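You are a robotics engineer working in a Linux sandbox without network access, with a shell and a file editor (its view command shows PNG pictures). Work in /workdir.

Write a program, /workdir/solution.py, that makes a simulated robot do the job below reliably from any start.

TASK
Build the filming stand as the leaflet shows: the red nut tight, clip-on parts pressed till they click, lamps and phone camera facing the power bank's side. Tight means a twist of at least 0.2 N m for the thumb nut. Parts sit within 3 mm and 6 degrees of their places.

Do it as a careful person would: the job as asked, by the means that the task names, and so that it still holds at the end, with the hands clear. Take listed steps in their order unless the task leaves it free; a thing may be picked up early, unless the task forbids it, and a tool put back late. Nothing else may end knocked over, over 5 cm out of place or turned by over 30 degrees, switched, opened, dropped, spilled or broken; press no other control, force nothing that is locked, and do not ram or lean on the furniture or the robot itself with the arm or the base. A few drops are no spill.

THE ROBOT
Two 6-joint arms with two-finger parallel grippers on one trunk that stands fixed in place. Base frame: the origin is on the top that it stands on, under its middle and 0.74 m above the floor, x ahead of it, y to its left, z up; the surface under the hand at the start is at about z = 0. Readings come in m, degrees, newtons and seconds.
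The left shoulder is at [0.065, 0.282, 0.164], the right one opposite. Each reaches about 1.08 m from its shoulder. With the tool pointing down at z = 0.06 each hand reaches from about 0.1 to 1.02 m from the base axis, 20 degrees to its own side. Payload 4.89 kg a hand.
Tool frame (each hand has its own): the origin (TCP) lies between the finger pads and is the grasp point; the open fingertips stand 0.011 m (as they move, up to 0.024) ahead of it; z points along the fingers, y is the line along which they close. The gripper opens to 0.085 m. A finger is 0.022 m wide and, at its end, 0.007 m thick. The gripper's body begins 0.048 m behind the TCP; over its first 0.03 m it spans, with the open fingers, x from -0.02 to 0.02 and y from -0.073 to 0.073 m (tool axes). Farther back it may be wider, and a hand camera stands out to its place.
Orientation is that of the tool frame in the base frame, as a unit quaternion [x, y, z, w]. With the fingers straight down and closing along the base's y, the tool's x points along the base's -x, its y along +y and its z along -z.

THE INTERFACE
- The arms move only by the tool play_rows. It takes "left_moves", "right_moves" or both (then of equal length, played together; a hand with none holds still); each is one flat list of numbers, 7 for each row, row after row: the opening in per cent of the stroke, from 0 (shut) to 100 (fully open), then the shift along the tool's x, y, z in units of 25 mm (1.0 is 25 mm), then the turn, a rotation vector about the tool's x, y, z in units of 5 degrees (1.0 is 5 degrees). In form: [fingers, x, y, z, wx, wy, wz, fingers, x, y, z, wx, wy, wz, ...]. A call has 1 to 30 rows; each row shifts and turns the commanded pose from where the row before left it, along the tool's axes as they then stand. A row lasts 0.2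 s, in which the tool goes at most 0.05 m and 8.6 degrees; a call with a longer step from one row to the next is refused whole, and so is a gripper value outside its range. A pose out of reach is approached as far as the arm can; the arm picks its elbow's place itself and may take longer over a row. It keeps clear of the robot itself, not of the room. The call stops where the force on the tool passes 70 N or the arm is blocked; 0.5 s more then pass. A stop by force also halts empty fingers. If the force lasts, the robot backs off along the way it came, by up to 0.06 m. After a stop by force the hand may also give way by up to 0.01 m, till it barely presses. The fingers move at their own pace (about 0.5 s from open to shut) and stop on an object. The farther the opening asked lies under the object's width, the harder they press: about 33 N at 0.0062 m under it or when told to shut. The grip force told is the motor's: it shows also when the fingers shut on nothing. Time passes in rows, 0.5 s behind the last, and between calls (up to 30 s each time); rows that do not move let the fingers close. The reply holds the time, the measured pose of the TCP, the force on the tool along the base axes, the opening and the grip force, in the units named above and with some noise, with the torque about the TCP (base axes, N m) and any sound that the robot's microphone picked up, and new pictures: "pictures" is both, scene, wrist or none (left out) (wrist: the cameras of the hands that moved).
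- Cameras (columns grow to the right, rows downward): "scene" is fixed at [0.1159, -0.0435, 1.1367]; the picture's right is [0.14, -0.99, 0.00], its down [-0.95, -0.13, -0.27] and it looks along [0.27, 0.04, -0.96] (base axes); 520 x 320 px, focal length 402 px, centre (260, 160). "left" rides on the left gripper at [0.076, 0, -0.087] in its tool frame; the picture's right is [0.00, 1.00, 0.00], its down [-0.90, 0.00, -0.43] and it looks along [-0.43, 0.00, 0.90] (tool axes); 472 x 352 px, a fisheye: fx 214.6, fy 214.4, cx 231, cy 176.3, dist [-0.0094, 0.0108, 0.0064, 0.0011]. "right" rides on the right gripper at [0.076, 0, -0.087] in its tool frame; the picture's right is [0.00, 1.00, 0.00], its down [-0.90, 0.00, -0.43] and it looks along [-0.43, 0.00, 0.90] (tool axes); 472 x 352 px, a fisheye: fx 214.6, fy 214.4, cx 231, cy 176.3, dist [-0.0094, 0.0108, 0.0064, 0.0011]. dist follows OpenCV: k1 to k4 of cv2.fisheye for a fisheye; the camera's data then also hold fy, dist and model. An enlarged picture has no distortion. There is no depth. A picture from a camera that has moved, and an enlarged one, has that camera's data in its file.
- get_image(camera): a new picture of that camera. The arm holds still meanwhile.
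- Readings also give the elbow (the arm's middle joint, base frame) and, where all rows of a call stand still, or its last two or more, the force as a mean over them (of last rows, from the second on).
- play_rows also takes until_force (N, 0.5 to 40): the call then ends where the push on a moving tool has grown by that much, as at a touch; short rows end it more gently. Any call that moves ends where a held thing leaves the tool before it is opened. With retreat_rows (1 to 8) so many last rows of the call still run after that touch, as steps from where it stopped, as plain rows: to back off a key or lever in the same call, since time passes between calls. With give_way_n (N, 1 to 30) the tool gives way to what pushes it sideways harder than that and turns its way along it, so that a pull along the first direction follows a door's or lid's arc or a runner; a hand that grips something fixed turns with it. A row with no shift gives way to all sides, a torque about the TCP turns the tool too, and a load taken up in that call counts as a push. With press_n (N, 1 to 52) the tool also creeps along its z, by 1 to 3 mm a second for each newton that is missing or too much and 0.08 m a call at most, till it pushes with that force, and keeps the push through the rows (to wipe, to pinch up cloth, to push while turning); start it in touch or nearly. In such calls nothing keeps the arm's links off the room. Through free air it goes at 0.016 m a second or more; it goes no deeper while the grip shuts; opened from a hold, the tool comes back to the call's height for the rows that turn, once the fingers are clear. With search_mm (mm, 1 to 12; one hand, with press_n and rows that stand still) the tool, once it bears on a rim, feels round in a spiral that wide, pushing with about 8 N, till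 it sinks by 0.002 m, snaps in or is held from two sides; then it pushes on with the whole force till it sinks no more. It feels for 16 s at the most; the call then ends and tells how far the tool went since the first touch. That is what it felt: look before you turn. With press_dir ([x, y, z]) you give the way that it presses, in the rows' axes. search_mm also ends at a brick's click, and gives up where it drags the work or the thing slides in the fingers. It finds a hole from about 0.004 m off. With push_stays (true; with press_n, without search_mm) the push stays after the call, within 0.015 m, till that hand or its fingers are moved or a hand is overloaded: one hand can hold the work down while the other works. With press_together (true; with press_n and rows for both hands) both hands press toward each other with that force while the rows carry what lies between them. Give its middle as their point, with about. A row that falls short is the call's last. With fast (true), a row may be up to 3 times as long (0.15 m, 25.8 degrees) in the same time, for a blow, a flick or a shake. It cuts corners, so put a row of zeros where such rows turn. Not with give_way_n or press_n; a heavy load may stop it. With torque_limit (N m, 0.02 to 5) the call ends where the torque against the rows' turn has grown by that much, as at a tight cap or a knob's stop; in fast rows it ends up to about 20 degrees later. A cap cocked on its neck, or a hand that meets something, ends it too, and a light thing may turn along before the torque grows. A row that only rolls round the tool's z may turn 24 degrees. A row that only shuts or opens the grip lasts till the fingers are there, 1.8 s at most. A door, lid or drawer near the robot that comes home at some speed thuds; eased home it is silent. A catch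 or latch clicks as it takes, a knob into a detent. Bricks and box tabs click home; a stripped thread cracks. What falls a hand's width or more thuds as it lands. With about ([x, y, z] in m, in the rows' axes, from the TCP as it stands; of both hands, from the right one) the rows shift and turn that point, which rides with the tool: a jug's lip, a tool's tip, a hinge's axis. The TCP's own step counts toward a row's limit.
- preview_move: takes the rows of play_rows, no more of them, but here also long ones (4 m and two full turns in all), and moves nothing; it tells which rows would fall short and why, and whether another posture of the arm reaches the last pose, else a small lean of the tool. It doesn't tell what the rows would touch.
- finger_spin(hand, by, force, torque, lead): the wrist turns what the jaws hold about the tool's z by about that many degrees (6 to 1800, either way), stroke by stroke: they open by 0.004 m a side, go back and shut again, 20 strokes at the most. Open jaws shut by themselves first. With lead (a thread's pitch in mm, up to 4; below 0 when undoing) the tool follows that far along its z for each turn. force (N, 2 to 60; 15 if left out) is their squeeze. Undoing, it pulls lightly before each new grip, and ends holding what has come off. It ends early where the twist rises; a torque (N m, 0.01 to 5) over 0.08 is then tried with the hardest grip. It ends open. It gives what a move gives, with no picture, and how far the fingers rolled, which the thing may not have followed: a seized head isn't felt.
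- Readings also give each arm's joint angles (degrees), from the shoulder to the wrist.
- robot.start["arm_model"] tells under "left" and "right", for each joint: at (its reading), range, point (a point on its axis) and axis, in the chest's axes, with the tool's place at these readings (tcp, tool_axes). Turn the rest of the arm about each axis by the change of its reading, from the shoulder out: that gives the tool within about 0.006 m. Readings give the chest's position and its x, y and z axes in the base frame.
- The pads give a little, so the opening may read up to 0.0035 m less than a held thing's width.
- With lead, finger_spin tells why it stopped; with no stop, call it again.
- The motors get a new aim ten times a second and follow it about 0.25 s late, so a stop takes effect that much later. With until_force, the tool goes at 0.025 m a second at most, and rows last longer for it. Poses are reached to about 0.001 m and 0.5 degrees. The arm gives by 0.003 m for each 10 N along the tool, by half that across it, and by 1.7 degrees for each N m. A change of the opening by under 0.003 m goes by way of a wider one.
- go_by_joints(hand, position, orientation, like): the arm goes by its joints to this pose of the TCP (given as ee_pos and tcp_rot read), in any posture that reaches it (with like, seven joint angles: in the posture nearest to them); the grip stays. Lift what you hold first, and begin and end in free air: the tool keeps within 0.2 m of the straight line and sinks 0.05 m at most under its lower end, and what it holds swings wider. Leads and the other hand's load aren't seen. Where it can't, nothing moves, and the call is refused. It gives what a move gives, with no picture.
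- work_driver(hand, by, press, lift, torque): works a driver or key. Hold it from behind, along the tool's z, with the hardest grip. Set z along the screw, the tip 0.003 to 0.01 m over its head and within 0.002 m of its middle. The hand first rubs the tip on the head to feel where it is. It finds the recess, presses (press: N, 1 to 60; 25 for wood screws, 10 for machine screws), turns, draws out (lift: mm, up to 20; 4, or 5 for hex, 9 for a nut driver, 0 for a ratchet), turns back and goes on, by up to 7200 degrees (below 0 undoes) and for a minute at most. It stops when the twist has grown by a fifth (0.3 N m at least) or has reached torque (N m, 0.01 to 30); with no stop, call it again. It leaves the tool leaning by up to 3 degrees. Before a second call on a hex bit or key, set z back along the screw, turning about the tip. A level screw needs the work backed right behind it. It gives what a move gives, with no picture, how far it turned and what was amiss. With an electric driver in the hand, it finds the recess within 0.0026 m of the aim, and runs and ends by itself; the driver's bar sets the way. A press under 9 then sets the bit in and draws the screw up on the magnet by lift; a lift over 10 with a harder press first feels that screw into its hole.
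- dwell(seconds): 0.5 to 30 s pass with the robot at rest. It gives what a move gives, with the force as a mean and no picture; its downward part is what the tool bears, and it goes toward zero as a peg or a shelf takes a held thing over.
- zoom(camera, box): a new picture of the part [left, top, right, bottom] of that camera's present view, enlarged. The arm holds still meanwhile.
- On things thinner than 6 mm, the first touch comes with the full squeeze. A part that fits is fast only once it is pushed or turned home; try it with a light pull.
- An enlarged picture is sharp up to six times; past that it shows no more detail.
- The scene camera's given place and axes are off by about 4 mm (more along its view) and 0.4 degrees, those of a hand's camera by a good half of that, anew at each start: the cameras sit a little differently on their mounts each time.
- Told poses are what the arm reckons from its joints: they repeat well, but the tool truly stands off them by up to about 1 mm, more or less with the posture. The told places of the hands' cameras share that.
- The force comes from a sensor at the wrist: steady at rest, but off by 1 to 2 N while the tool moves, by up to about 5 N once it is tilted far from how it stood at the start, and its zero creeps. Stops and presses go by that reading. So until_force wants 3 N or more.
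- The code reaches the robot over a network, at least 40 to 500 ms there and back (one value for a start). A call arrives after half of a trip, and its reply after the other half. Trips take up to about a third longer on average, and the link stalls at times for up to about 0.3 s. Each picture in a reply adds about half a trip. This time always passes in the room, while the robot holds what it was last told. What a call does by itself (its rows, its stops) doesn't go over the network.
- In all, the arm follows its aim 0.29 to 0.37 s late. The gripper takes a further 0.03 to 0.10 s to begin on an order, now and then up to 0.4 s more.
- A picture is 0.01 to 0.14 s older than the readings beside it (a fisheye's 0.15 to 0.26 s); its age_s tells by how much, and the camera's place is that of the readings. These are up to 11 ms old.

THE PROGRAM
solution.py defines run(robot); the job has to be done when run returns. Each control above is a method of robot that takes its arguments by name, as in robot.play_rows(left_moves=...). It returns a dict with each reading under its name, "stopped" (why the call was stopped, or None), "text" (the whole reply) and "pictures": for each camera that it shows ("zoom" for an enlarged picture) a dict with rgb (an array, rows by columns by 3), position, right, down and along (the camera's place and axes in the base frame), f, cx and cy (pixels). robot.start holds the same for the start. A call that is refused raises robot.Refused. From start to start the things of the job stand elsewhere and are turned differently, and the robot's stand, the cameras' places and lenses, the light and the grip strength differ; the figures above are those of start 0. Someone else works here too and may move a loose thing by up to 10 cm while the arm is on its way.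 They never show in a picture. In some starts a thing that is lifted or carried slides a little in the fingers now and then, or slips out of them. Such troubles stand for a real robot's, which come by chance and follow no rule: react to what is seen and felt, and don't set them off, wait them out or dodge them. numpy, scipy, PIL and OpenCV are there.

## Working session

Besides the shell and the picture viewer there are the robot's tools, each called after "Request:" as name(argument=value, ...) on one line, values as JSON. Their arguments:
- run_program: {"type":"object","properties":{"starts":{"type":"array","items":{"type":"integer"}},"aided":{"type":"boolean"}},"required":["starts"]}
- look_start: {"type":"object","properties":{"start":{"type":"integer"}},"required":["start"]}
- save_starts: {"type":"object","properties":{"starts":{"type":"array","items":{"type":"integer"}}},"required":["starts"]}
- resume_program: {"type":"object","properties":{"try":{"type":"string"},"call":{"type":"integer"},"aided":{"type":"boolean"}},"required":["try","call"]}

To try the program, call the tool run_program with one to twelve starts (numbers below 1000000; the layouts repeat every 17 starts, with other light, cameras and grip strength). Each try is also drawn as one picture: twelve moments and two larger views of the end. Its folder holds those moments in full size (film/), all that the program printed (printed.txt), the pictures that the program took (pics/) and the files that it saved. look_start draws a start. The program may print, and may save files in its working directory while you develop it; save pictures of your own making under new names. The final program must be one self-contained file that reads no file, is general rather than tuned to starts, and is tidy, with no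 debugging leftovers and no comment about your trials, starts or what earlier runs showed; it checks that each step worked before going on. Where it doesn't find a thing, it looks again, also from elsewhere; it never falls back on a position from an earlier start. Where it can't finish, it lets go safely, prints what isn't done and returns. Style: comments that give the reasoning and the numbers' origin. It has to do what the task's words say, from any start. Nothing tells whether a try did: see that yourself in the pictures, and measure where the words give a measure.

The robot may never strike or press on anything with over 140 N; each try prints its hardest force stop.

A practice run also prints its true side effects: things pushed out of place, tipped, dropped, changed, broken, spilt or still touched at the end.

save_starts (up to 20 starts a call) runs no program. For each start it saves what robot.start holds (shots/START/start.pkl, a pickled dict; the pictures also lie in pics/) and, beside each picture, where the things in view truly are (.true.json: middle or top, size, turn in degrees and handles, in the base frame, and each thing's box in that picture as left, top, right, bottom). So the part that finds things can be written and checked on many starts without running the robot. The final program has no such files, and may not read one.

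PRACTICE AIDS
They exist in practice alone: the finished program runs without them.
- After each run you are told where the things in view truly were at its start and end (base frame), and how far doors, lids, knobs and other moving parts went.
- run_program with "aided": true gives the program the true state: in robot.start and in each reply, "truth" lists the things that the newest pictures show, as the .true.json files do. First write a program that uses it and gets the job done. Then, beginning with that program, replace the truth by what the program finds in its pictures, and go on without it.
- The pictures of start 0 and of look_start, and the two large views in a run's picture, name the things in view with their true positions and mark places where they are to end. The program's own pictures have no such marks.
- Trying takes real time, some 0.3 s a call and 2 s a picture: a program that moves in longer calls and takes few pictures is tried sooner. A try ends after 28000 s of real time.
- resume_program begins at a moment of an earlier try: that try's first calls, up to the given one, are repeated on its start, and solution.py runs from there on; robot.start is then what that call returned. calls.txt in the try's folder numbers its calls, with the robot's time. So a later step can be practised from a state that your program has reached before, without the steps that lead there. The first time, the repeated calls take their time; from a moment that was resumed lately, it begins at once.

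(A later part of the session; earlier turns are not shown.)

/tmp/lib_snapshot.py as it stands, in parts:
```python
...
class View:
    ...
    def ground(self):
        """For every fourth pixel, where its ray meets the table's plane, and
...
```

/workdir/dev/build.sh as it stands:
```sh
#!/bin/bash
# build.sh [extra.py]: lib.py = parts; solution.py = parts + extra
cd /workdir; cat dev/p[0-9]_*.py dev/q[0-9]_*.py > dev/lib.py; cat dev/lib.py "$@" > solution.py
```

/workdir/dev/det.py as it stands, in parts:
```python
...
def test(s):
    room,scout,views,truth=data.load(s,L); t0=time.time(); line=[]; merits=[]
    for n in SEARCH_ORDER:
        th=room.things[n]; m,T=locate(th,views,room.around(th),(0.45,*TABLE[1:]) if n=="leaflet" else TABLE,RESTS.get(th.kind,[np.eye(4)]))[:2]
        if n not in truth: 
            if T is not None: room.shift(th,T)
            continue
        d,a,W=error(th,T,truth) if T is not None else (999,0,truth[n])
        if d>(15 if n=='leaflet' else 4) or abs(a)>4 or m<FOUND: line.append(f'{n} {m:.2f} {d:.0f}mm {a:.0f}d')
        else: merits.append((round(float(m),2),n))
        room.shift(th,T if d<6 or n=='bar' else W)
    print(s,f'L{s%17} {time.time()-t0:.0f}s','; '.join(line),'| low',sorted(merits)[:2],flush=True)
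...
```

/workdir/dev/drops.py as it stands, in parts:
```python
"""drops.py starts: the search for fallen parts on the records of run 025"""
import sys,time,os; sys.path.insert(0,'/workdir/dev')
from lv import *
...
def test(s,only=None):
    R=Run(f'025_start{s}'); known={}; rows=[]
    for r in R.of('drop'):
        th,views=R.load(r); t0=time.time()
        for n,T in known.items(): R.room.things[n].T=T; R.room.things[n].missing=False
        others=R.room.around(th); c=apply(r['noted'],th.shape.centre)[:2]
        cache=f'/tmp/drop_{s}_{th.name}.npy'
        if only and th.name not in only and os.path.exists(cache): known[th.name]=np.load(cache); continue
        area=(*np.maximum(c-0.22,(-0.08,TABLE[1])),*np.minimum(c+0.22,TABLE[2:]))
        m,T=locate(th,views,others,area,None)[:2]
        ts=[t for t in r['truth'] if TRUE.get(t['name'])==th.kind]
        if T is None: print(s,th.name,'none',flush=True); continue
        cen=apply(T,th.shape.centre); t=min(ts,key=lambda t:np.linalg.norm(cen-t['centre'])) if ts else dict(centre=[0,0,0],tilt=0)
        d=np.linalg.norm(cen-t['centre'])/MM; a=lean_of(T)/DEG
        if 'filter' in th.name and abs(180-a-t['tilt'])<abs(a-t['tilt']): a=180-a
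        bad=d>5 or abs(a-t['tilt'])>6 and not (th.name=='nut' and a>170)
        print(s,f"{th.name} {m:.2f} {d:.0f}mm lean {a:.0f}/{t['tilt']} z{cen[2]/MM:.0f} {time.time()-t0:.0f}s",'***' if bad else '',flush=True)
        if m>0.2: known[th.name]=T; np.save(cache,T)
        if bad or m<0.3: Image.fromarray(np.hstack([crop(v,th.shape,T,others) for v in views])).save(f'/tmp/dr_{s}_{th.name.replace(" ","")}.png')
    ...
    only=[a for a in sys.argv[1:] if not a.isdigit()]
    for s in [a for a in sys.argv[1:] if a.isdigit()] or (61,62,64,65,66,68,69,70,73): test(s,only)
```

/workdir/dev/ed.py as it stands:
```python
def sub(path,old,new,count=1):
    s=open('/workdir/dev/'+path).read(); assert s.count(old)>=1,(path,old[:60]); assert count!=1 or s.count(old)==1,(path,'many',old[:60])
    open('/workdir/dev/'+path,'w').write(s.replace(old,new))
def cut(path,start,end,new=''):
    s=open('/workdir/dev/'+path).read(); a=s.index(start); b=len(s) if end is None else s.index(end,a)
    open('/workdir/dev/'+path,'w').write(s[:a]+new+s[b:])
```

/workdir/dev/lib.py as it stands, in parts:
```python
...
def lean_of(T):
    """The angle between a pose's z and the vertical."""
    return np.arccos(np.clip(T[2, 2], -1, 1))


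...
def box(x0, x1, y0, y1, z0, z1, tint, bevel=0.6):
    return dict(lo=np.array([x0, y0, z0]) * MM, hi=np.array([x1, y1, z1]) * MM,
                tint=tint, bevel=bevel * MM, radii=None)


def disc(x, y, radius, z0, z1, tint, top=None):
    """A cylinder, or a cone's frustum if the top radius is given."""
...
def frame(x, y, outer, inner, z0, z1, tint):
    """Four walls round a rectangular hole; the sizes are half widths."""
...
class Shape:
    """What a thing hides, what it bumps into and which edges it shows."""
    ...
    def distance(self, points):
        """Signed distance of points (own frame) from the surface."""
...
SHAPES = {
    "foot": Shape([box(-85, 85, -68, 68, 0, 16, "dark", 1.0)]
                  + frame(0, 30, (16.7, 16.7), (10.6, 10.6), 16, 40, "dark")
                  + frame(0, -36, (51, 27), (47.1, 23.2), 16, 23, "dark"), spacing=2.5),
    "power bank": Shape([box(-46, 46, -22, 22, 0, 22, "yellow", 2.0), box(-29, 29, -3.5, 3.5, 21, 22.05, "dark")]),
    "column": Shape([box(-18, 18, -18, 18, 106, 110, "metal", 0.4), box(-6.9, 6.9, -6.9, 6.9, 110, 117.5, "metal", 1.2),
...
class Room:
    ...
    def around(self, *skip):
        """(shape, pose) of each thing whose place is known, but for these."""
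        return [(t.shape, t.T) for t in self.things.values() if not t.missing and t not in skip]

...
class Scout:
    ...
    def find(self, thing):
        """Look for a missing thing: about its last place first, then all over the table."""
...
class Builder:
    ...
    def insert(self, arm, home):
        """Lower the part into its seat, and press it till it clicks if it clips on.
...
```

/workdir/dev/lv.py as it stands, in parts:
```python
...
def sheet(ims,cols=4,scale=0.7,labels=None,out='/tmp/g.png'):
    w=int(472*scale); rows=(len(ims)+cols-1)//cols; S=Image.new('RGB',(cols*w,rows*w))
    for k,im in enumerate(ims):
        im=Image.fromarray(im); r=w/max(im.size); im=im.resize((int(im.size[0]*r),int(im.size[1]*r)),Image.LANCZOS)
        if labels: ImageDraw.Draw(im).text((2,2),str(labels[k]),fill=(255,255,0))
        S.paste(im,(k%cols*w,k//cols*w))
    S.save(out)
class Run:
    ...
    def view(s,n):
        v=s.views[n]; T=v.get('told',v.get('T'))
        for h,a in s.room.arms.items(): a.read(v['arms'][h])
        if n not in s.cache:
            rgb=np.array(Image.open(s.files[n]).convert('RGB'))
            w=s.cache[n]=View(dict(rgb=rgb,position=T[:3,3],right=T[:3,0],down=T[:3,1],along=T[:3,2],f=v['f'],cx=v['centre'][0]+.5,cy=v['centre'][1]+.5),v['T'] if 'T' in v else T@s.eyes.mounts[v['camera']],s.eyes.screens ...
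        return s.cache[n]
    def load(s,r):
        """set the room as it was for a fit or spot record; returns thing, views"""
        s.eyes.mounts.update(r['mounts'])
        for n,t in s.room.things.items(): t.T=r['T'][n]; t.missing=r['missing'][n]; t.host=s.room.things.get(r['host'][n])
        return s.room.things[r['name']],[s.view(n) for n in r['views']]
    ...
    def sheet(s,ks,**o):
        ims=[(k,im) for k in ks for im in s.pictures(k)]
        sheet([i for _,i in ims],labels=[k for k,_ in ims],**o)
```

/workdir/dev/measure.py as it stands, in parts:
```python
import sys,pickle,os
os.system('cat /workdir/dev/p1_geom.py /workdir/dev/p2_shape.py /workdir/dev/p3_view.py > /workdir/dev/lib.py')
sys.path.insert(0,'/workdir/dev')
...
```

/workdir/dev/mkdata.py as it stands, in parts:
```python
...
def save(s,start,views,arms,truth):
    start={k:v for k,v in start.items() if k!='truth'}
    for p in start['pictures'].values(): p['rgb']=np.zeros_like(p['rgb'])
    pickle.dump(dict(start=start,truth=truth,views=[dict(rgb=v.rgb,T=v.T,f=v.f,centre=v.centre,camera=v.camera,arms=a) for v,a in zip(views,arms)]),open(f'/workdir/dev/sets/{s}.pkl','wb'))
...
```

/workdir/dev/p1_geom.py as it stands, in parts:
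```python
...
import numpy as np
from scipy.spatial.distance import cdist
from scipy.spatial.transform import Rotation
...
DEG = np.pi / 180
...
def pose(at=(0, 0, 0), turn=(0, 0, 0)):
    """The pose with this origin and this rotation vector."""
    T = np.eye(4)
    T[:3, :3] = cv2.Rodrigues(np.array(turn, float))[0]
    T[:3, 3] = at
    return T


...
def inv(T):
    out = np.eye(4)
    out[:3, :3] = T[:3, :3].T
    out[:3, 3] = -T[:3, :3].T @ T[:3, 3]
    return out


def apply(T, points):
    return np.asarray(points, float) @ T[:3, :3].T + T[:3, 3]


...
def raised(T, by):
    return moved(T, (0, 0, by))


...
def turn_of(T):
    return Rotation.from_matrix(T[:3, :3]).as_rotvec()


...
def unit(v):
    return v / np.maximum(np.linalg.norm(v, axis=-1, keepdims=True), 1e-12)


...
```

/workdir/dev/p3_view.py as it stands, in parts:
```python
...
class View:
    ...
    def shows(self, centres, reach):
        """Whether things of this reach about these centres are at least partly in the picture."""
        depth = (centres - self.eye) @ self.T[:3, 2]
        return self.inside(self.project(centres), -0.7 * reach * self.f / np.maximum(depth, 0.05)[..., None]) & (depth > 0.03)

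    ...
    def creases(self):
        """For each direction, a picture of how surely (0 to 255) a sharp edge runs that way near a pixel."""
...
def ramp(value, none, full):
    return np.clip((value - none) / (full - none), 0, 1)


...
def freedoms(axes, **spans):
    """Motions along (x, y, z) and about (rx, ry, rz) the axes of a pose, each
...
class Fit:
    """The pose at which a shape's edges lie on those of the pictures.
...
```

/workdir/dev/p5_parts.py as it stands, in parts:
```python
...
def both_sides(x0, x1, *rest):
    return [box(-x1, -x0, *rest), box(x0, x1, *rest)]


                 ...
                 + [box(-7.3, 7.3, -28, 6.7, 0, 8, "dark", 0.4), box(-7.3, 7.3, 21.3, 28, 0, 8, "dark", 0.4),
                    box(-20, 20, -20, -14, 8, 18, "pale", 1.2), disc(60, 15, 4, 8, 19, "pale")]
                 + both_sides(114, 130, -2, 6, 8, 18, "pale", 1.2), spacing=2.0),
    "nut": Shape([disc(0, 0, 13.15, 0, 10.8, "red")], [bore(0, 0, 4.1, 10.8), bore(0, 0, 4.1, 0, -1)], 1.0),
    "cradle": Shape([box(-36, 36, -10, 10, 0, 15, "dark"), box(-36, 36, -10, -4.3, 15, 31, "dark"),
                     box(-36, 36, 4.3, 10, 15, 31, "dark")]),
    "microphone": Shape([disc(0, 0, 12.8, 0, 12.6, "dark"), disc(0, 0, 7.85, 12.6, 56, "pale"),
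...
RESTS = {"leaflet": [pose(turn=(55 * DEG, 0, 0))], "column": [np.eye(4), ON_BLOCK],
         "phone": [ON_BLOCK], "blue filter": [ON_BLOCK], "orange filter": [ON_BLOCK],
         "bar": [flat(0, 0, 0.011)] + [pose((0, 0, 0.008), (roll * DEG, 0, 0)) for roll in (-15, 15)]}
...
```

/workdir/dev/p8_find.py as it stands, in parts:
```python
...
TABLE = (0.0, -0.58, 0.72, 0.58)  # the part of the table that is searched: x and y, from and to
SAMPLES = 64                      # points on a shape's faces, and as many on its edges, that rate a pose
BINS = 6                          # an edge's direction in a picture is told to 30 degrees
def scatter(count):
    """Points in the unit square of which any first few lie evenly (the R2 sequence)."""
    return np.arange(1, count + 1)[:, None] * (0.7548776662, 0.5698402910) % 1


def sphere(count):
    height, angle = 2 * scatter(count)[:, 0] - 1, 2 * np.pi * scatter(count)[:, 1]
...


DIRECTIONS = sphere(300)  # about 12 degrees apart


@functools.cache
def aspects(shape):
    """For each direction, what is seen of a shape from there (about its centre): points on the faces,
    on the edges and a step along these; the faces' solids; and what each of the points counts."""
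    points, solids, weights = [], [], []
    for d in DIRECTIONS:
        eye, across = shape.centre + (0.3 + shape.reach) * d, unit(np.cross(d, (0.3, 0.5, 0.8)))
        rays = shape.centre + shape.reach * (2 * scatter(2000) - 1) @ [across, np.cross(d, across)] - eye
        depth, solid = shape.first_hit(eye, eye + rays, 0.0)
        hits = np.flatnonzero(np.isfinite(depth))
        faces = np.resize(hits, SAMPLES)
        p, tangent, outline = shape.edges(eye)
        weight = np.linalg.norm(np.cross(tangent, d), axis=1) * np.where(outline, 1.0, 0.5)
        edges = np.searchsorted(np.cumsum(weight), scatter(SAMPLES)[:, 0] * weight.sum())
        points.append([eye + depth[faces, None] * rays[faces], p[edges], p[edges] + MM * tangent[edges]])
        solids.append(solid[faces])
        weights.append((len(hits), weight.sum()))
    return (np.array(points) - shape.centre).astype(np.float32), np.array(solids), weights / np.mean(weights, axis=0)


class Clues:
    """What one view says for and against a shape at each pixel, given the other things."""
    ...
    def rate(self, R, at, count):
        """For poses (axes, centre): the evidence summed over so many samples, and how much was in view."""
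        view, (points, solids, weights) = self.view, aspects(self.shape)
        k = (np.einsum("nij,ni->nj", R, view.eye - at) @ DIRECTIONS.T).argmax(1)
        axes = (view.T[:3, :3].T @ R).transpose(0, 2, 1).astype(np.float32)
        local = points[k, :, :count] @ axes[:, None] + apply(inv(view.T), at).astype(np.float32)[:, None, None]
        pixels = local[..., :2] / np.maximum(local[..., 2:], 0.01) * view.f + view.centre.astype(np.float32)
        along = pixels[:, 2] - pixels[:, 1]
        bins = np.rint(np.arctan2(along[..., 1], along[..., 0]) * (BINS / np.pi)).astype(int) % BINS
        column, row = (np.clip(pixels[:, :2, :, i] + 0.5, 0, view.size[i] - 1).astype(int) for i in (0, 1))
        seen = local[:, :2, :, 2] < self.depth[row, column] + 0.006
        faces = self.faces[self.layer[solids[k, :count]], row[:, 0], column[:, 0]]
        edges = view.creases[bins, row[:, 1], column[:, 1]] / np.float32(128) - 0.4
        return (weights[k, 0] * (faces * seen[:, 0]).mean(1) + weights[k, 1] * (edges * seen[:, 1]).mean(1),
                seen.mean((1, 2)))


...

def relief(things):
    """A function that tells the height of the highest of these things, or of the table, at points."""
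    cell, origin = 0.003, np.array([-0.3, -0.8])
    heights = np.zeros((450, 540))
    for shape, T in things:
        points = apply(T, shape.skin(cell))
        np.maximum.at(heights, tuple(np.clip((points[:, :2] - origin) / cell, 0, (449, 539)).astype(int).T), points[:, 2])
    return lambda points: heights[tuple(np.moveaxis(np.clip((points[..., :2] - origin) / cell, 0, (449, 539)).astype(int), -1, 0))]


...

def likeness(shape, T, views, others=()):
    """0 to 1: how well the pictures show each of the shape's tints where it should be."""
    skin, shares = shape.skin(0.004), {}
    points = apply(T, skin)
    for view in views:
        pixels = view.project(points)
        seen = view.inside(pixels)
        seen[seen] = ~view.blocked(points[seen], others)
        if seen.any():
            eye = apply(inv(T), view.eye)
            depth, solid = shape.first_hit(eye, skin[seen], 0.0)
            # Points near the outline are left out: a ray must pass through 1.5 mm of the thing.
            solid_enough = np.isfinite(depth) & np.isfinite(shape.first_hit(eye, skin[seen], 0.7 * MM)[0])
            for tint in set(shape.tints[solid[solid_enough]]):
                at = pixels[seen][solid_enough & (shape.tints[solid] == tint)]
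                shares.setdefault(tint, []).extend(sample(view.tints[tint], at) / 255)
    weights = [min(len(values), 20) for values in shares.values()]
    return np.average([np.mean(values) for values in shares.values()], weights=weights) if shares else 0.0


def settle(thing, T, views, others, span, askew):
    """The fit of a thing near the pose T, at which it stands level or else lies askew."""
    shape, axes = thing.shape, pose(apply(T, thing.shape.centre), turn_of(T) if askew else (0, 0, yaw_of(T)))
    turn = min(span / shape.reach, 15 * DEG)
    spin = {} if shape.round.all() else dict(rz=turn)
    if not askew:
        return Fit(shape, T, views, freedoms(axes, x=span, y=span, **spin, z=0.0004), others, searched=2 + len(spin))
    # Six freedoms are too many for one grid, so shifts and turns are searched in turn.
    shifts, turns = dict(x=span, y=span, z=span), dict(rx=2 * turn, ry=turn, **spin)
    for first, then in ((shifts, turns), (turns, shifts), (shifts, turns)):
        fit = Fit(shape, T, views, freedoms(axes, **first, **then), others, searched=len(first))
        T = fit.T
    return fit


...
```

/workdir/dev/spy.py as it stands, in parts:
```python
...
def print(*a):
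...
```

View /tmp/g.png

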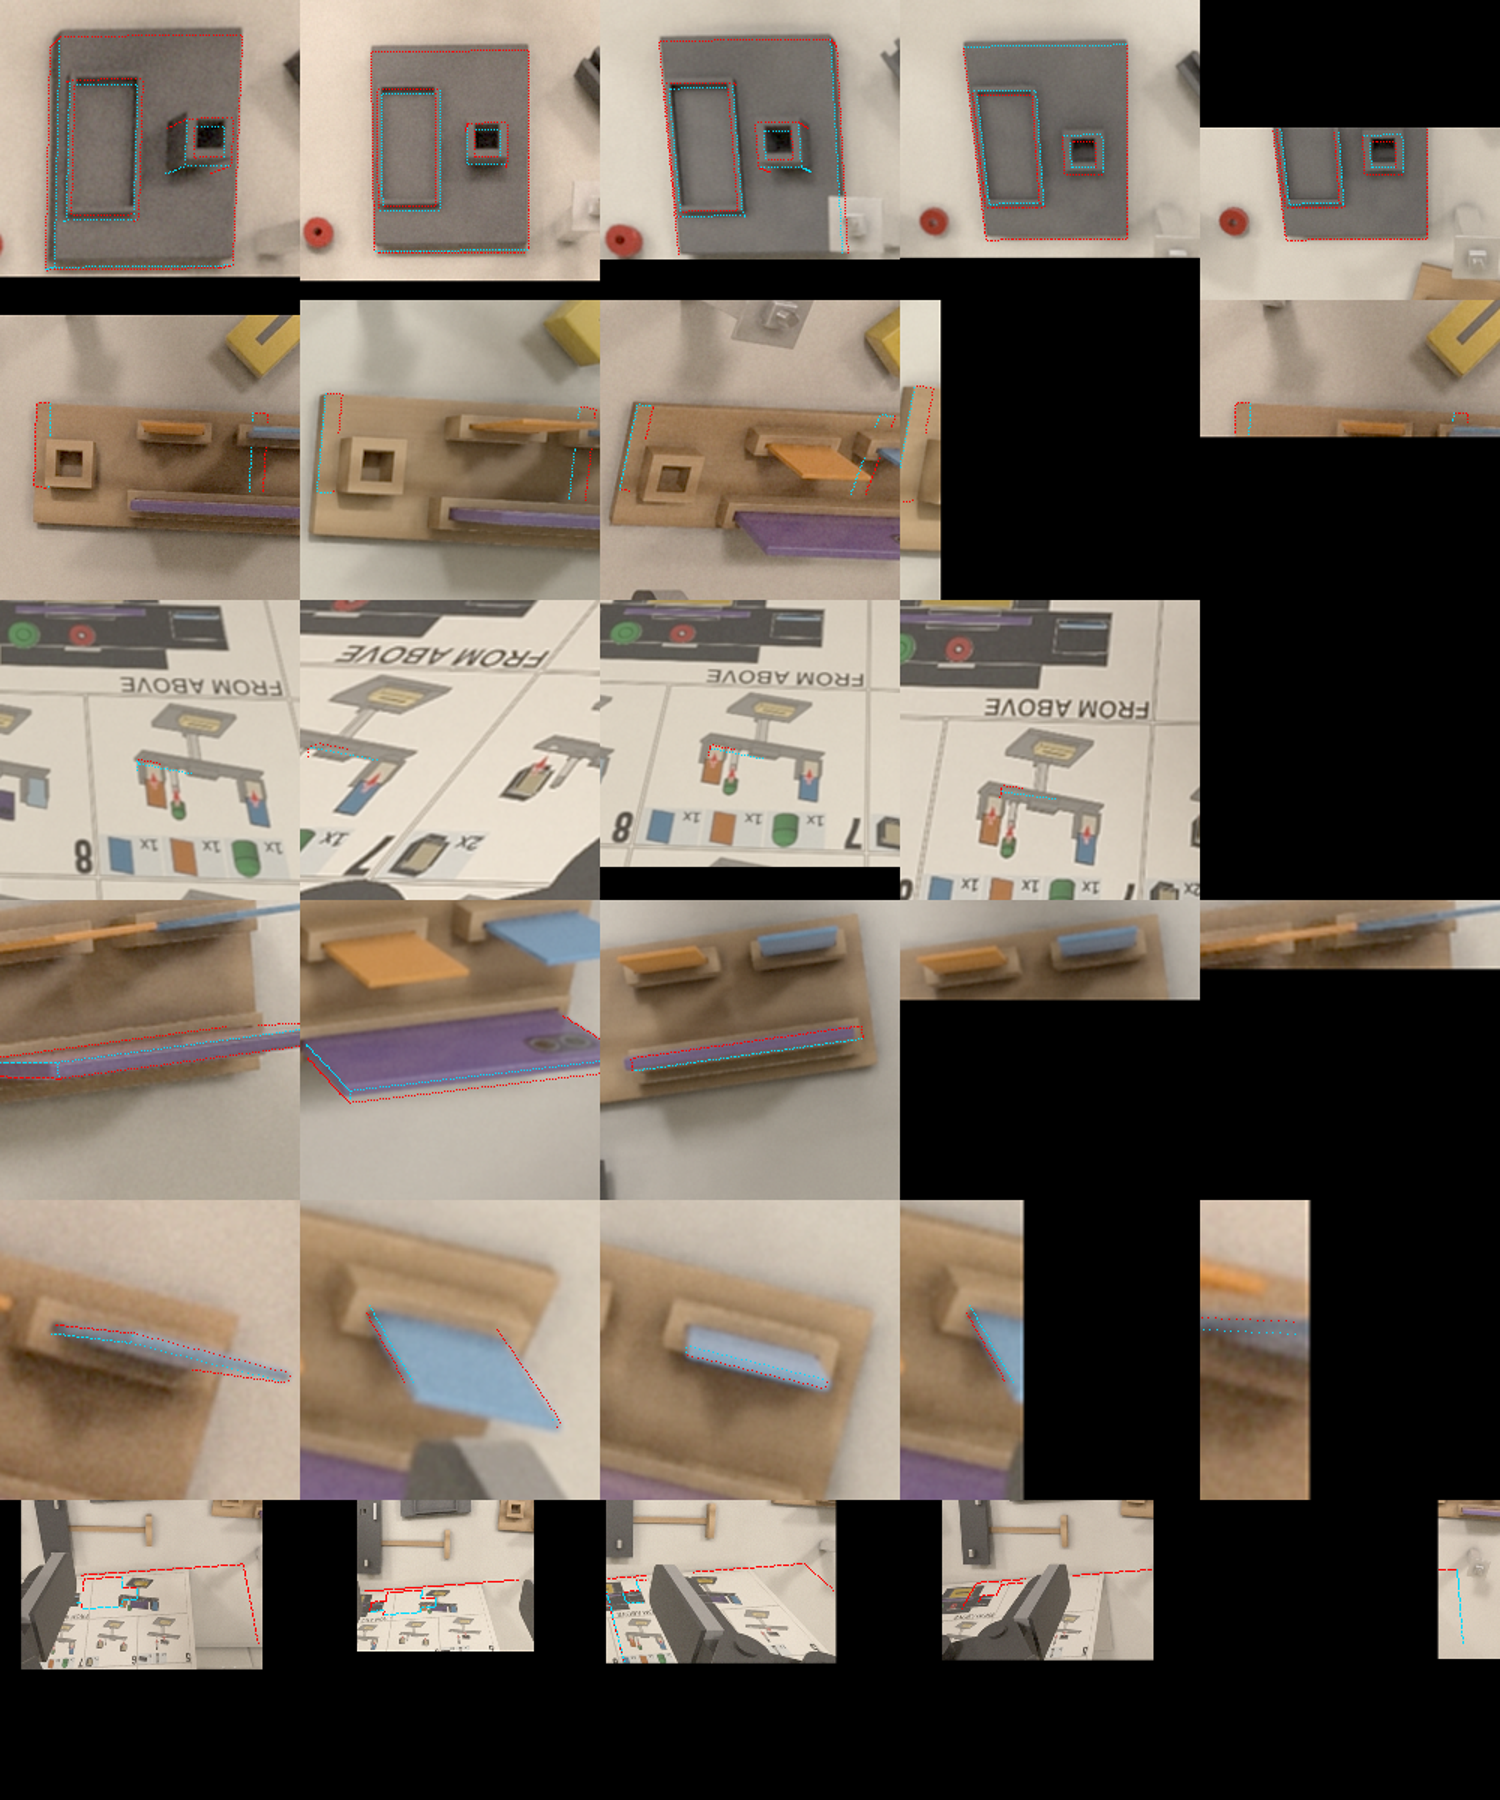

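```bash
cd /workdir; pkill -f dev/det.py; cat > /tmp/e.py <<'E'
import sys; sys.path.insert(0,'/workdir/dev')
from ed import sub,cut
f='p8_find.py'
sub(f,'SAMPLES = 64                      # points on a shape\'s faces, and as many on its edges, that rate a pose','SAMPLES = 256                     # so many points on a shape\'s faces and on its edges rate a pose at the most')
sub(f,'scatter(2000)','scatter(2500)')
cut(f,'        seen = local[:, :2, :, 2]','def relief','''        depth = self.depth[row, column]
        seen = local[:, :2, :, 2] < depth + 0.006
        faces = self.faces[self.layer[solids[k, :count]], row[:, 0], column[:, 0]] * seen[:, 0]
        edges = (view.creases[bins, row[:, 1], column[:, 1]] / np.float32(128) - 0.4) * seen[:, 1]
        # Edges count only as far as the tints between them are right.
        right = 1 + np.minimum(faces, 0).sum(1) / (seen[:, 0].sum(1) + 1e-9)
        return weights[k, 0] * faces.mean(1) + weights[k, 1] * edges.mean(1) * right, (depth > 0).mean((1, 2))


def rate(clues, R, at, count):
    """The mean evidence for each pose in the views that show it; one view alone isn't trusted in full."""
    total, views = np.zeros(len(at)), np.ones(len(at))
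    for clue in clues:
        near = clue.view.shows(at, clue.shape.reach)
        if near.any():
            evidence, framed = clue.rate(R[near], at[near], count)
            total[near] += evidence
            views[near] += framed
    return total / views


''')
cut(f,'def relief','def likeness','''class Relief:
    """A map of the height of the highest of these things, or of the table."""

    def __init__(self, things):
        self.upper = np.zeros((450, 540), np.float32)
        for shape, T in things:
            points = apply(T, shape.skin(0.003))
            np.maximum.at(self.upper, self.cells(points), points[:, 2])
        self.lower = cv2.erode(self.upper, np.ones((5, 5)))

    @staticmethod
    def cells(points):
        return tuple(np.clip((points[..., k] + margin) / 0.003, 0, size - 1).astype(int)
                     for k, margin, size in ((0, 0.3, 450), (1, 0.8, 540)))

    def lift(self, points):
        """For each set of points, how far it has to rise at least to come clear, and at most to still touch."""
        cells = self.cells(points)
        return [(heights[cells] - points[..., 2]).max(-1) for heights in (self.lower, self.upper)]


def guesses(shape, clues, others, area, rests, yaws):
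    """The likeliest poses of a shape, the best first. It stands as in one of the rests,
    turned within the yaws, or without rests it lies in any way on anything."""
    dice = np.random.default_rng(0)
    skin = dice.permutation(shape.skin(0.006) - shape.centre)[:150]
    # It may lie under the mounted bar as well as on it.
    grounds = [] if rests else [Relief(others), Relief([(s, T) for s, T in others if T[2, 3] < 0.1])]

    def lifts(R, at):
        return np.array([ground.lift(skin @ R.transpose(0, 2, 1) + at[:, None]) for ground in grounds])

    def draw(xy):
        count = len(xy)
        spin = Rotation.from_rotvec(np.outer(dice.uniform(*yaws, count), (0, 0, 1)))
        if rests:
            rest = np.array(rests)[dice.integers(len(rests), size=count)]
            return spin.as_matrix() @ rest[:, :3, :3], np.column_stack([xy, rest[:, 2, :3] @ shape.centre + rest[:, 2, 3]])
        # Half of the guesses lie flat on a face, the others lean.
        lean = Rotation.from_rotvec(dice.normal(0, 25 * DEG, (count, 3)) * dice.integers(2, size=(count, 1)))
        R = (spin * lean * Rotation.create_group("O")[dice.integers(24, size=count)]).as_matrix()
        heights = lifts(R, np.pad(xy, ((0, 0), (0, 1)))).reshape(4, count)
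        return R, np.column_stack([xy, np.choose(dice.integers(4, size=count), heights)])

    def distinct(R, at, ratings, count, distance, angle):
        chosen, free = [], np.ones(len(at), bool)
        while len(chosen) < count and free.any():
            chosen.append(np.where(free, ratings, -np.inf).argmax())
            free &= ((np.linalg.norm(at - at[chosen[-1]], axis=1) > distance)
                     | ((R * R[chosen[-1]]).sum((1, 2)) < 1 + 2 * np.cos(angle) - 1e-6))
        return R[chosen], at[chosen]

    size = min(shape.reach, 0.06)
    R, at = draw(area[:2] + scatter(16000) * np.subtract(area[2:], area[:2]))
    sites = distinct(R, at, rate(clues, R, at, 24), 12, size, np.pi)[1]
    sites = [draw(site[:2] + dice.normal(0, 0.004 + size / 4, (600 if rests else 2000, 2))) for site in sites]
    sites = [distinct(R, at, rate(clues, R, at, 32), 6 if rests else 14, 0.01, 25 * DEG) for R, at in sites]
    R, at = (np.concatenate(column) for column in zip(*sites))
    shift, turn = ((1, 1, 0), (0, 0, 1)) if rests else ((1, 1, 1), (1, 1, 1))
    for k, step in enumerate(np.geomspace(0.006, 0.0006, 16)):
        if k == 8:  # The parts look much the same turned round or over, so that is tried with the best.
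            over = [(R[:4] * signs, at[:4] + (R[:4] - R[:4] * signs) @ skin.mean(0)) for signs in FLIPS[:1 if rests else 3]]
            R, at = (np.concatenate(column) for column in zip((R, at), *over[:np.ptp(yaws) > np.pi and 3]))
        steps = step * dice.uniform(0.3, 1.3, (len(at), 32, 1)) * (np.arange(32) > 0)[:, None]
        turns = (steps * dice.normal(size=(len(at), 32, 3)) * turn).reshape(-1, 3) * 1.5 / shape.reach
        R = Rotation.from_rotvec(turns).as_matrix() @ np.repeat(R, 32, axis=0)
        at = (at[:, None] + steps * dice.normal(size=(len(at), 32, 3)) * shift).reshape(-1, 3)
        ratings = rate(clues, R, at, 64 if k < 11 else 128)
        if grounds:  # It neither sinks into things nor hovers; 2 mm are let pass.
            ratings -= 30 * np.maximum((lifts(R, at) * [[1], [-1]]).max(1).min(0) - 0.002, 0)
        best = ratings.reshape(-1, 32).argmax(1) + 32 * np.arange(len(at) // 32)
        R, at = distinct(R[best], at[best], ratings[best], max(8, int(0.83 * len(best))), 0.004, 10 * DEG)
    return [pose(a, Rotation.from_matrix(r).as_rotvec()) @ pose(-shape.centre) for r, a in zip(R, at)]


''')
sub(f,'''DIRECTIONS = sphere(300)  # about 12 degrees apart
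''','''DIRECTIONS = sphere(300)  # about 12 degrees apart
FLIPS = np.array([(-1, -1, 1), (1, -1, -1), (-1, 1, -1)])  # half turns about z, x and y
''')
cut(f,'def settle',None,'''def laid_level(thing, T):
    """The pose into which a thing at T would settle on a level surface at its lowest point."""
    middle, hull = thing.skin.mean(0), ConvexHull(thing.skin).equations
    down = hull[:, :3] @ T[:3, :3].T
    angles = np.arccos(np.clip(-down[:, 2], -1, 1))
    # Of the faces of its hull that are nearly below, it takes the one that lets its middle sink lowest.
    k = (-hull @ (*middle, 1) + 0.002 * angles + (angles > angles.min() + 20 * DEG)).argmin()
    centre = apply(T, middle)
    T = pose(centre, unit(np.cross(down[k], (0, 0, -1))) * angles[k]) @ pose(-centre) @ T
    low = apply(T, thing.skin)[:, 2].min()
    return raised(T, -low) if low < 0.005 else T


def settle(thing, T, views, others, askew):
    """The fit of a thing that stands level, or else lies askew, within a few mm of the pose T."""
    shape = thing.shape
    turn, spans = 0.003 / shape.reach, dict(x=0.003, y=0.003, z=0.0004)
    if askew:
        spans.update(z=0.003, rx=2 * turn, ry=turn)
    if not shape.round.all() or not askew and abs(T[2, 2]) < 0.9:
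        spans.update(rz=turn)
    axes = pose(apply(T, shape.centre), turn_of(T) if askew else (0, 0, 0))
    return Fit(shape, T, views, freedoms(axes, **spans), others, searched=0)


def locate(thing, views, others, area, rests):
    """The likeliest pose of the thing in these pictures, and its merit (0 to 1)."""
    shape, found = thing.shape, []
    clues, yaws = [Clues(view, shape, others) for view in views], (-np.pi, np.pi)
    if thing.kind == "leaflet":  # it stands at the back and faces the robot
        area, yaws = (0.5, *area[1:]), (-130 * DEG, -50 * DEG)
    for guess in guesses(shape, clues, others, area, rests, yaws):
        near = [view for view in views if view.shows(apply(guess, shape.centre), shape.reach)]
        for start, askew in [(guess, thing.kind == "bar")] if rests else [(laid_level(thing, guess), False), (guess, True)]:
            fit = settle(thing, start, near, others, askew)
            points = apply(fit.T, thing.skin)
            gaps = np.min([np.full(len(points), 1.0)] + [s.distance(apply(inv(T), points)) for s, T in others], axis=0)
            # It can't be inside anything, and only leans where it has something to lean on.
            trust = ramp(np.mean(gaps < -0.002), 0.15, 0.03) * (1 if rests or not askew else 0.9 if gaps.min() < 0.004 else 0.7)
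            rating = trust * rate(clues, fit.T[None, :3, :3], apply(fit.T, shape.centre)[None], SAMPLES)[0]
            found.append((rating, fit, near))
    rating, fit, near = max(found, key=lambda find: find[0])
    return fit.score * likeness(shape, fit.T, near, others) * min(1.0, rating / 0.3), fit.T, rating


''')
sub('p1_geom.py','from scipy.spatial.distance','from scipy.spatial import ConvexHull\nfrom scipy.spatial.distance')
sub('p5_parts.py','''"cradle": Shape([box(-36, 36, -10, 10, 0, 15, "dark"), box(-36, 36, -10, -4.3, 15, 31, "dark"),
                     box(-36, 36, 4.3, 10, 15, 31, "dark")]),''','''"cradle": Shape([box(-36, 36, -10, 10, 10, 15, "dark"), box(-36, 36, -10, -4.3, 15, 31, "dark"),
                     box(-36, 36, 4.3, 10, 15, 31, "dark")] + frame(0, 0, (36, 10), (20.3, 3.3), 0, 10, "dark")),''')
sub('p5_parts.py','''box(-20, 20, -20, -14, 8, 18, "pale", 1.2), disc(60, 15, 4, 8, 19, "pale")]
                 + both_sides(114, 130, -2, 6, 8, 18, "pale", 1.2)''','''box(-20, 20, -20, -14, 8, 18, "bright", 1.2), disc(60, 15, 4, 8, 19, "bright")]
                 + both_sides(114, 130, -2, 6, 8, 18, "bright", 1.2)''')
sub('det.py','m,T=locate(th,views,room.around(th),(0.45,*TABLE[1:]) if n=="leaflet" else TABLE,RESTS.get(th.kind,[np.eye(4)]))[:2]','m,T,rt=locate(th,views,room.around(th),TABLE,RESTS.get(th.kind,[np.eye(4)]))')
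sub('det.py',"line.append(f'{n} {m:.2f} {d","line.append(f'{n} {m:.2f} r{rt:.2f} {d")
sub('det.py',"merits.append((round(float(m),2),n))","merits.append((round(float(m),2),n,round(float(rt),2)))")
sub('drops.py',"m,T=locate(th,views,others,area,None)[:2]","m,T,rt=locate(th,views,others,area,None)")
sub('drops.py','{m:.2f} {d','{m:.2f} r{rt:.2f} {d')
sub('drops.py',"or (61,62,64,65,66,68,69,70,73)","or (64,65,68,69,73,61,62,66,70)")
E
python3 /tmp/e.py && dev/build.sh; rm -f /tmp/dr_*.png; export OMP_NUM_THREADS=1 OPENBLAS_NUM_THREADS=1; (timeout 3000 python3 dev/det.py > /tmp/det1.txt 2>&1 &) ; timeout 560 python3 dev/drops.py > /tmp/dr.txt 2>&1; wc -l /tmp/dr.txt; grep -E "\*\*\*|Error|line| 0\.[012]" /tmp/dr.txt | head -c 3000; head -c 3000 /tmp/det1.txt
```

```text
71 /tmp/dr.txt
64 cradle 0.32 r0.64 226mm lean 90/180 z20 5s ***
65 column 0.23 r0.39 173mm lean 86/59 z22 5s ***
65 bar 0.36 r1.06 4mm lean 179/0 z9 7s ***
65 orange filter 0.39 r0.77 12mm lean 5/0 z56 4s ***
65 phone 0.63 r0.97 1mm lean 180/0 z33 5s ***
68 cradle 0.86 r1.69 201mm lean 0/0 z16 4s ***
68 microphone 0.29 r0.31 295mm lean 0/0 z53 5s ***
68 left lamp 0.61 r0.97 80mm lean 90/0 z17 5s ***
68 right lamp 0.62 r1.34 21mm lean 0/0 z33 5s ***
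68 windshield 0.83 r1.38 10mm lean 0/0 z20 4s ***
68 blue filter 0.45 r0.83 14mm lean 2/0 z58 4s ***
68 phone 0.27 r0.79 5mm lean 31/38 z39 5s ***
69 cradle 0.26 r0.74 336mm lean 90/0 z18 4s ***
73 blue filter 0.63 r2.07 4mm lean 90/98 z11 4s ***
73 phone 0.36 r0.59 13mm lean 164/0 z54 4s ***
Traceback (most recent call last):
  File "/workdir/dev/det.py", line 24, in <module>
    for s in list(map(int,sys.argv[1:])) or data.ALL: test(s)
                                                      ~~~~^^^
  File "/workdir/dev/det.py", line 14, in test
    th=room.things[n]; m,T,rt=locate(th,views,room.around(th),TABLE,RESTS.get(th.kind,[np.eye(4)]))
                              ~~~~~~^^^^^^^^^^^^^^^^^^^^^^^^^^^^^^^^^^^^^^^^^^^^^^^^^^^^^^^^^^^^^^^
  File "/workdir/dev/lib.py", line 1495, in locate
    for guess in guesses(shape, clues, others, area, rests, yaws):
                 ~~~~~~~^^^^^^^^^^^^^^^^^^^^^^^^^^^^^^^^^^^^^^^^^
  File "/workdir/dev/lib.py", line 1431, in guesses
    R, at = (np.concatenate(column) for column in zip((R, at), *over[:np.ptp(yaws) > np.pi and 3]))
                                                                ~~~~^^^^^^^^^^^^^^^^^^^^^^^^^^^^^
TypeError: slice indices must be integers or None or have an __index__ method
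```

```bash
cd /workdir; cat > /tmp/e.py <<'E'
import sys; sys.path.insert(0,'/workdir/dev')
from ed import sub,cut
f='p8_find.py'
cut(f,'    def lift(self','def guesses','''    def sunk(self, points):
        """How deep each point lies under the map, at least and at most."""
        cells = self.cells(points)
        return [heights[cells] - points[..., 2] for heights in (self.lower, self.upper)]


''')
sub(f,'''    # It may lie under the mounted bar as well as on it.
    grounds = [] if rests else [Relief(others), Relief([(s, T) for s, T in others if T[2, 3] < 0.1])]

    def lifts(R, at):
        return np.array([ground.lift(skin @ R.transpose(0, 2, 1) + at[:, None]) for ground in grounds])
''','''    # It may lie under the bar as well as on it.
    low = [(s, T) for s, T in others if T[2, 3] < 0.1 and s is not SHAPES["bar"]]
    grounds = [] if rests else [Relief(others), Relief(low)]

    def sunk(R, at):
        return np.array([ground.sunk(skin @ R.transpose(0, 2, 1) + at[:, None]) for ground in grounds])
''')
sub(f,"heights = lifts(R, np.pad(xy, ((0, 0), (0, 1)))).reshape(4, count)","heights = sunk(R, np.pad(xy, ((0, 0), (0, 1)))).max(-1).reshape(4, count)")
sub(f,'''        if grounds:  # It neither sinks into things nor hovers; 2 mm are let pass.
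            ratings -= 30 * np.maximum((lifts(R, at) * [[1], [-1]]).max(1).min(0) - 0.002, 0)
''','''        if grounds:  # It doesn't hover, and only a little of it can sink into a slot.
            least, most = sunk(R, at).swapaxes(0, 1)
            ratings -= 30 * (np.maximum(least, 0).mean(-1) + np.maximum(-most.max(-1) - 0.002, 0)).min(0)
''')
sub(f,'''        if k == 8:  # The''','''        if k == 8 and np.ptp(yaws) > np.pi:  # The''')
sub(f,'*over[:np.ptp(yaws) > np.pi and 3]','*over')
sub(f,'trust = ramp(np.mean(gaps < -0.002), 0.15, 0.03) * (','trust = (1 - 0.6 * ramp(np.mean(gaps < -0.002), 0.03, 0.3)) * (')
E
python3 /tmp/e.py && dev/build.sh; rm -f /tmp/dr_*.png; export OMP_NUM_THREADS=1 OPENBLAS_NUM_THREADS=1; (timeout 3000 python3 dev/det.py > /tmp/det1.txt 2>&1 &) ; timeout 400 python3 dev/drops.py 64 65 68 69 73 > /tmp/dr.txt 2>&1; wc -l /tmp/dr.txt; grep -E "\*\*\*|Error|line| 0\.[012]" /tmp/dr.txt | head -c 3000; head -c 3000 /tmp/det1.txt; python3 - <<'E'
import sys; sys.path.insert(0,'/workdir/dev')
from lv import *
ims=[]
for s,n in ((65,'column'),(64,'cradle')):
    R=Run(f'025_start{s}'); r=[r for r in R.of('drop') if r['name']==n][0]; th,views=R.load(r); ims+=[v.rgb for v in views]
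sheet(ims,cols=3,scale=1)
E
```

```text
51 /tmp/dr.txt
64 cradle 0.34 r0.63 228mm lean 90/180 z18 5s ***
65 column 0.41 r0.42 233mm lean 147/59 z55 6s ***
65 phone 0.63 r0.96 1mm lean 180/0 z33 4s ***
68 cradle 0.86 r1.70 201mm lean 0/0 z16 4s ***
68 microphone 0.30 r0.31 295mm lean 0/0 z54 4s ***
68 left lamp 0.61 r0.97 80mm lean 90/0 z17 4s ***
68 right lamp 0.62 r1.34 21mm lean 0/0 z33 5s ***
68 windshield 0.84 r1.38 10mm lean 0/0 z20 4s ***
68 phone 0.26 r0.84 4mm lean 32/38 z38 4s ***
69 cradle 0.25 r0.79 333mm lean 90/0 z10 4s ***
73 blue filter 0.66 r2.06 2mm lean 90/98 z8 4s ***
73 phone 0.35 r0.56 14mm lean 163/0 z56 4s ***
2 L2 61s  | low [(0.34, 'phone', 0.78), (0.45, 'blue filter', 0.52)]
4 L4 44s bar 0.26 r1.51 0mm 180d; bar rest 0.17 r0.12 366mm 8d; phone 0.22 r0.60 3mm 0d; blue filter 0.38 r0.62 1mm -4d | low [(0.41, 'column', 1.09), (0.41, 'power bank', 1.95)]
5 L5 47s bar rest 0.19 r0.16 401mm 11d | low [(0.43, 'blue filter', 0.74), (0.44, 'column', 0.61)]
8 L8 42s bar rest 0.11 r0.10 399mm 19d | low [(0.37, 'leaflet', 0.63), (0.42, 'power bank', 1.91)]
```

View /tmp/g.png

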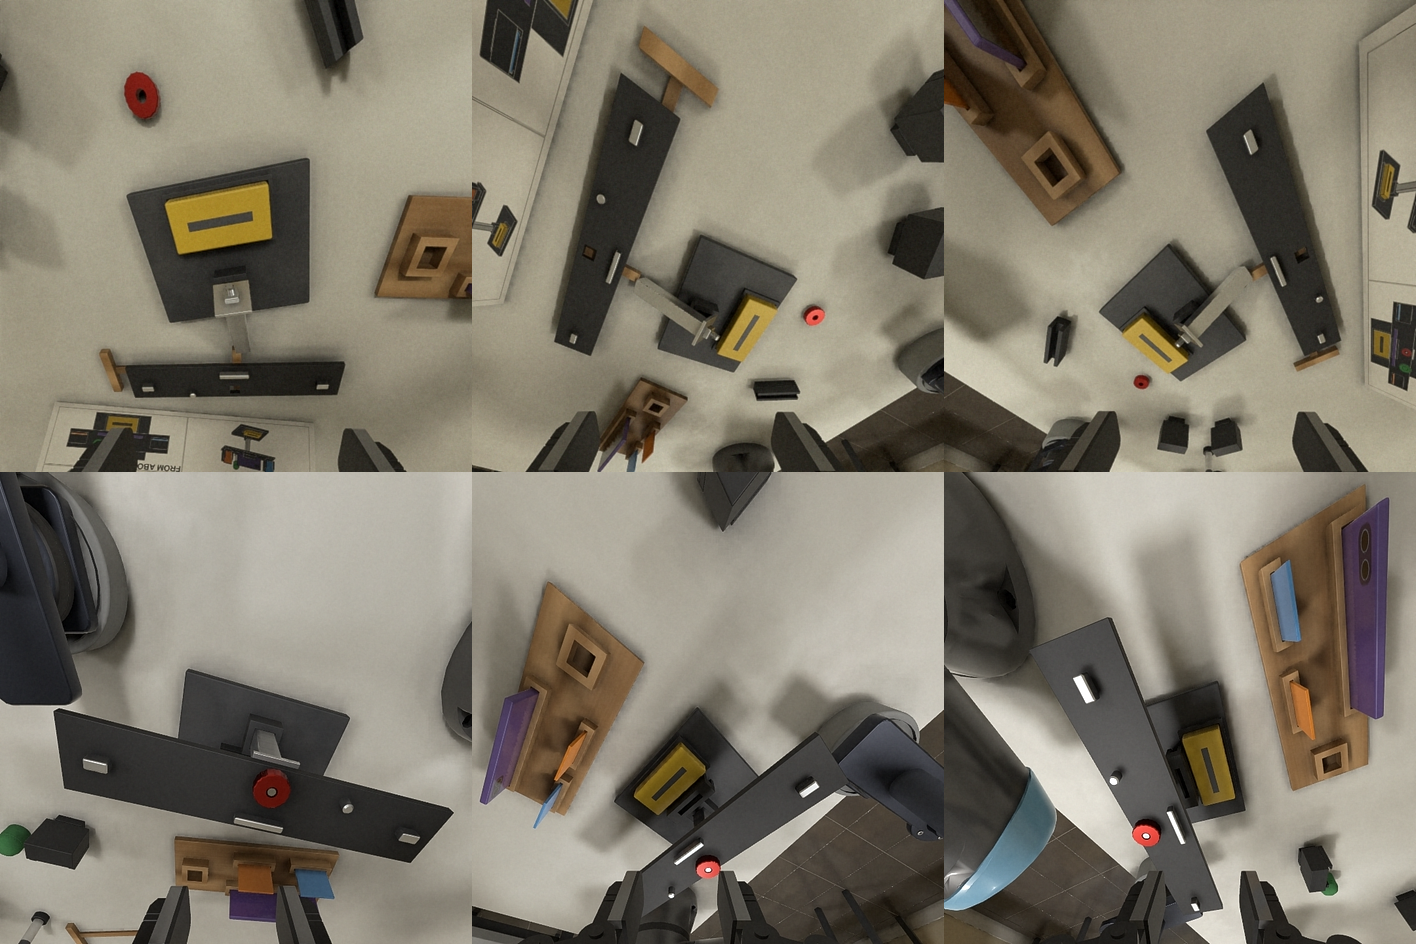

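```bash
cd /workdir; python3 - <<'E'
import glob,numpy as np
from PIL import Image,ImageDraw
fs=[f'/tmp/dr_{n}.png' for n in ('64_cradle','65_column','69_cradle','73_phone','65_phone','73_bluefilter')]
S=Image.new('RGB',(1200,600))
for k,f in enumerate(fs):
    im=Image.open(f); ImageDraw.Draw(im).text((2,2),f[8:-4],fill=(255,255,0)); S.paste(im,(k%2*600,k//2*200))
S.save('/tmp/g.png')
E
cat > /tmp/t.py <<'E'
import sys; sys.path.insert(0,'/workdir/dev')
from lv import *
for s,n,c in ((65,'column',(0.41,0.129)),(68,'column',(.453,.052)),(69,'column',(.362,-.069)),(64,'cradle',(.149,.157)),(69,'cradle',(.194,.013)),(73,'phone',(.454,.332))):
    R=Run(f'025_start{s}'); r=[r for r in R.of('drop') if r['name']==n][0]; th,views=R.load(r); others=R.room.around(th)
    m,T,rt=locate(th,views,others,(c[0]-.01,c[1]-.01,c[0]+.01,c[1]+.01),None)
    print(s,n,'%.2f r%.2f'%(m,rt),np.round(apply(T,th.shape.centre),3),round(lean_of(T)/DEG))
E
timeout 300 python3 /tmp/t.py; tail -n +5 /tmp/det1.txt | cut -d'|' -f1
```

```text
65 column 0.59 r0.67 [0.409 0.13  0.041] 60
68 column 0.48 r0.70 [0.452 0.053 0.034] 86
69 column 0.52 r0.95 [ 0.362 -0.069  0.015] 86
64 cradle 0.29 r0.36 [0.152 0.159 0.045] 17
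69 cradle 0.78 r0.84 [0.194 0.013 0.054] 0
73 phone 0.35 r0.62 [0.458 0.332 0.044] 7
11 L11 45s blue filter 0.00 r0.01 417mm -27d 
```

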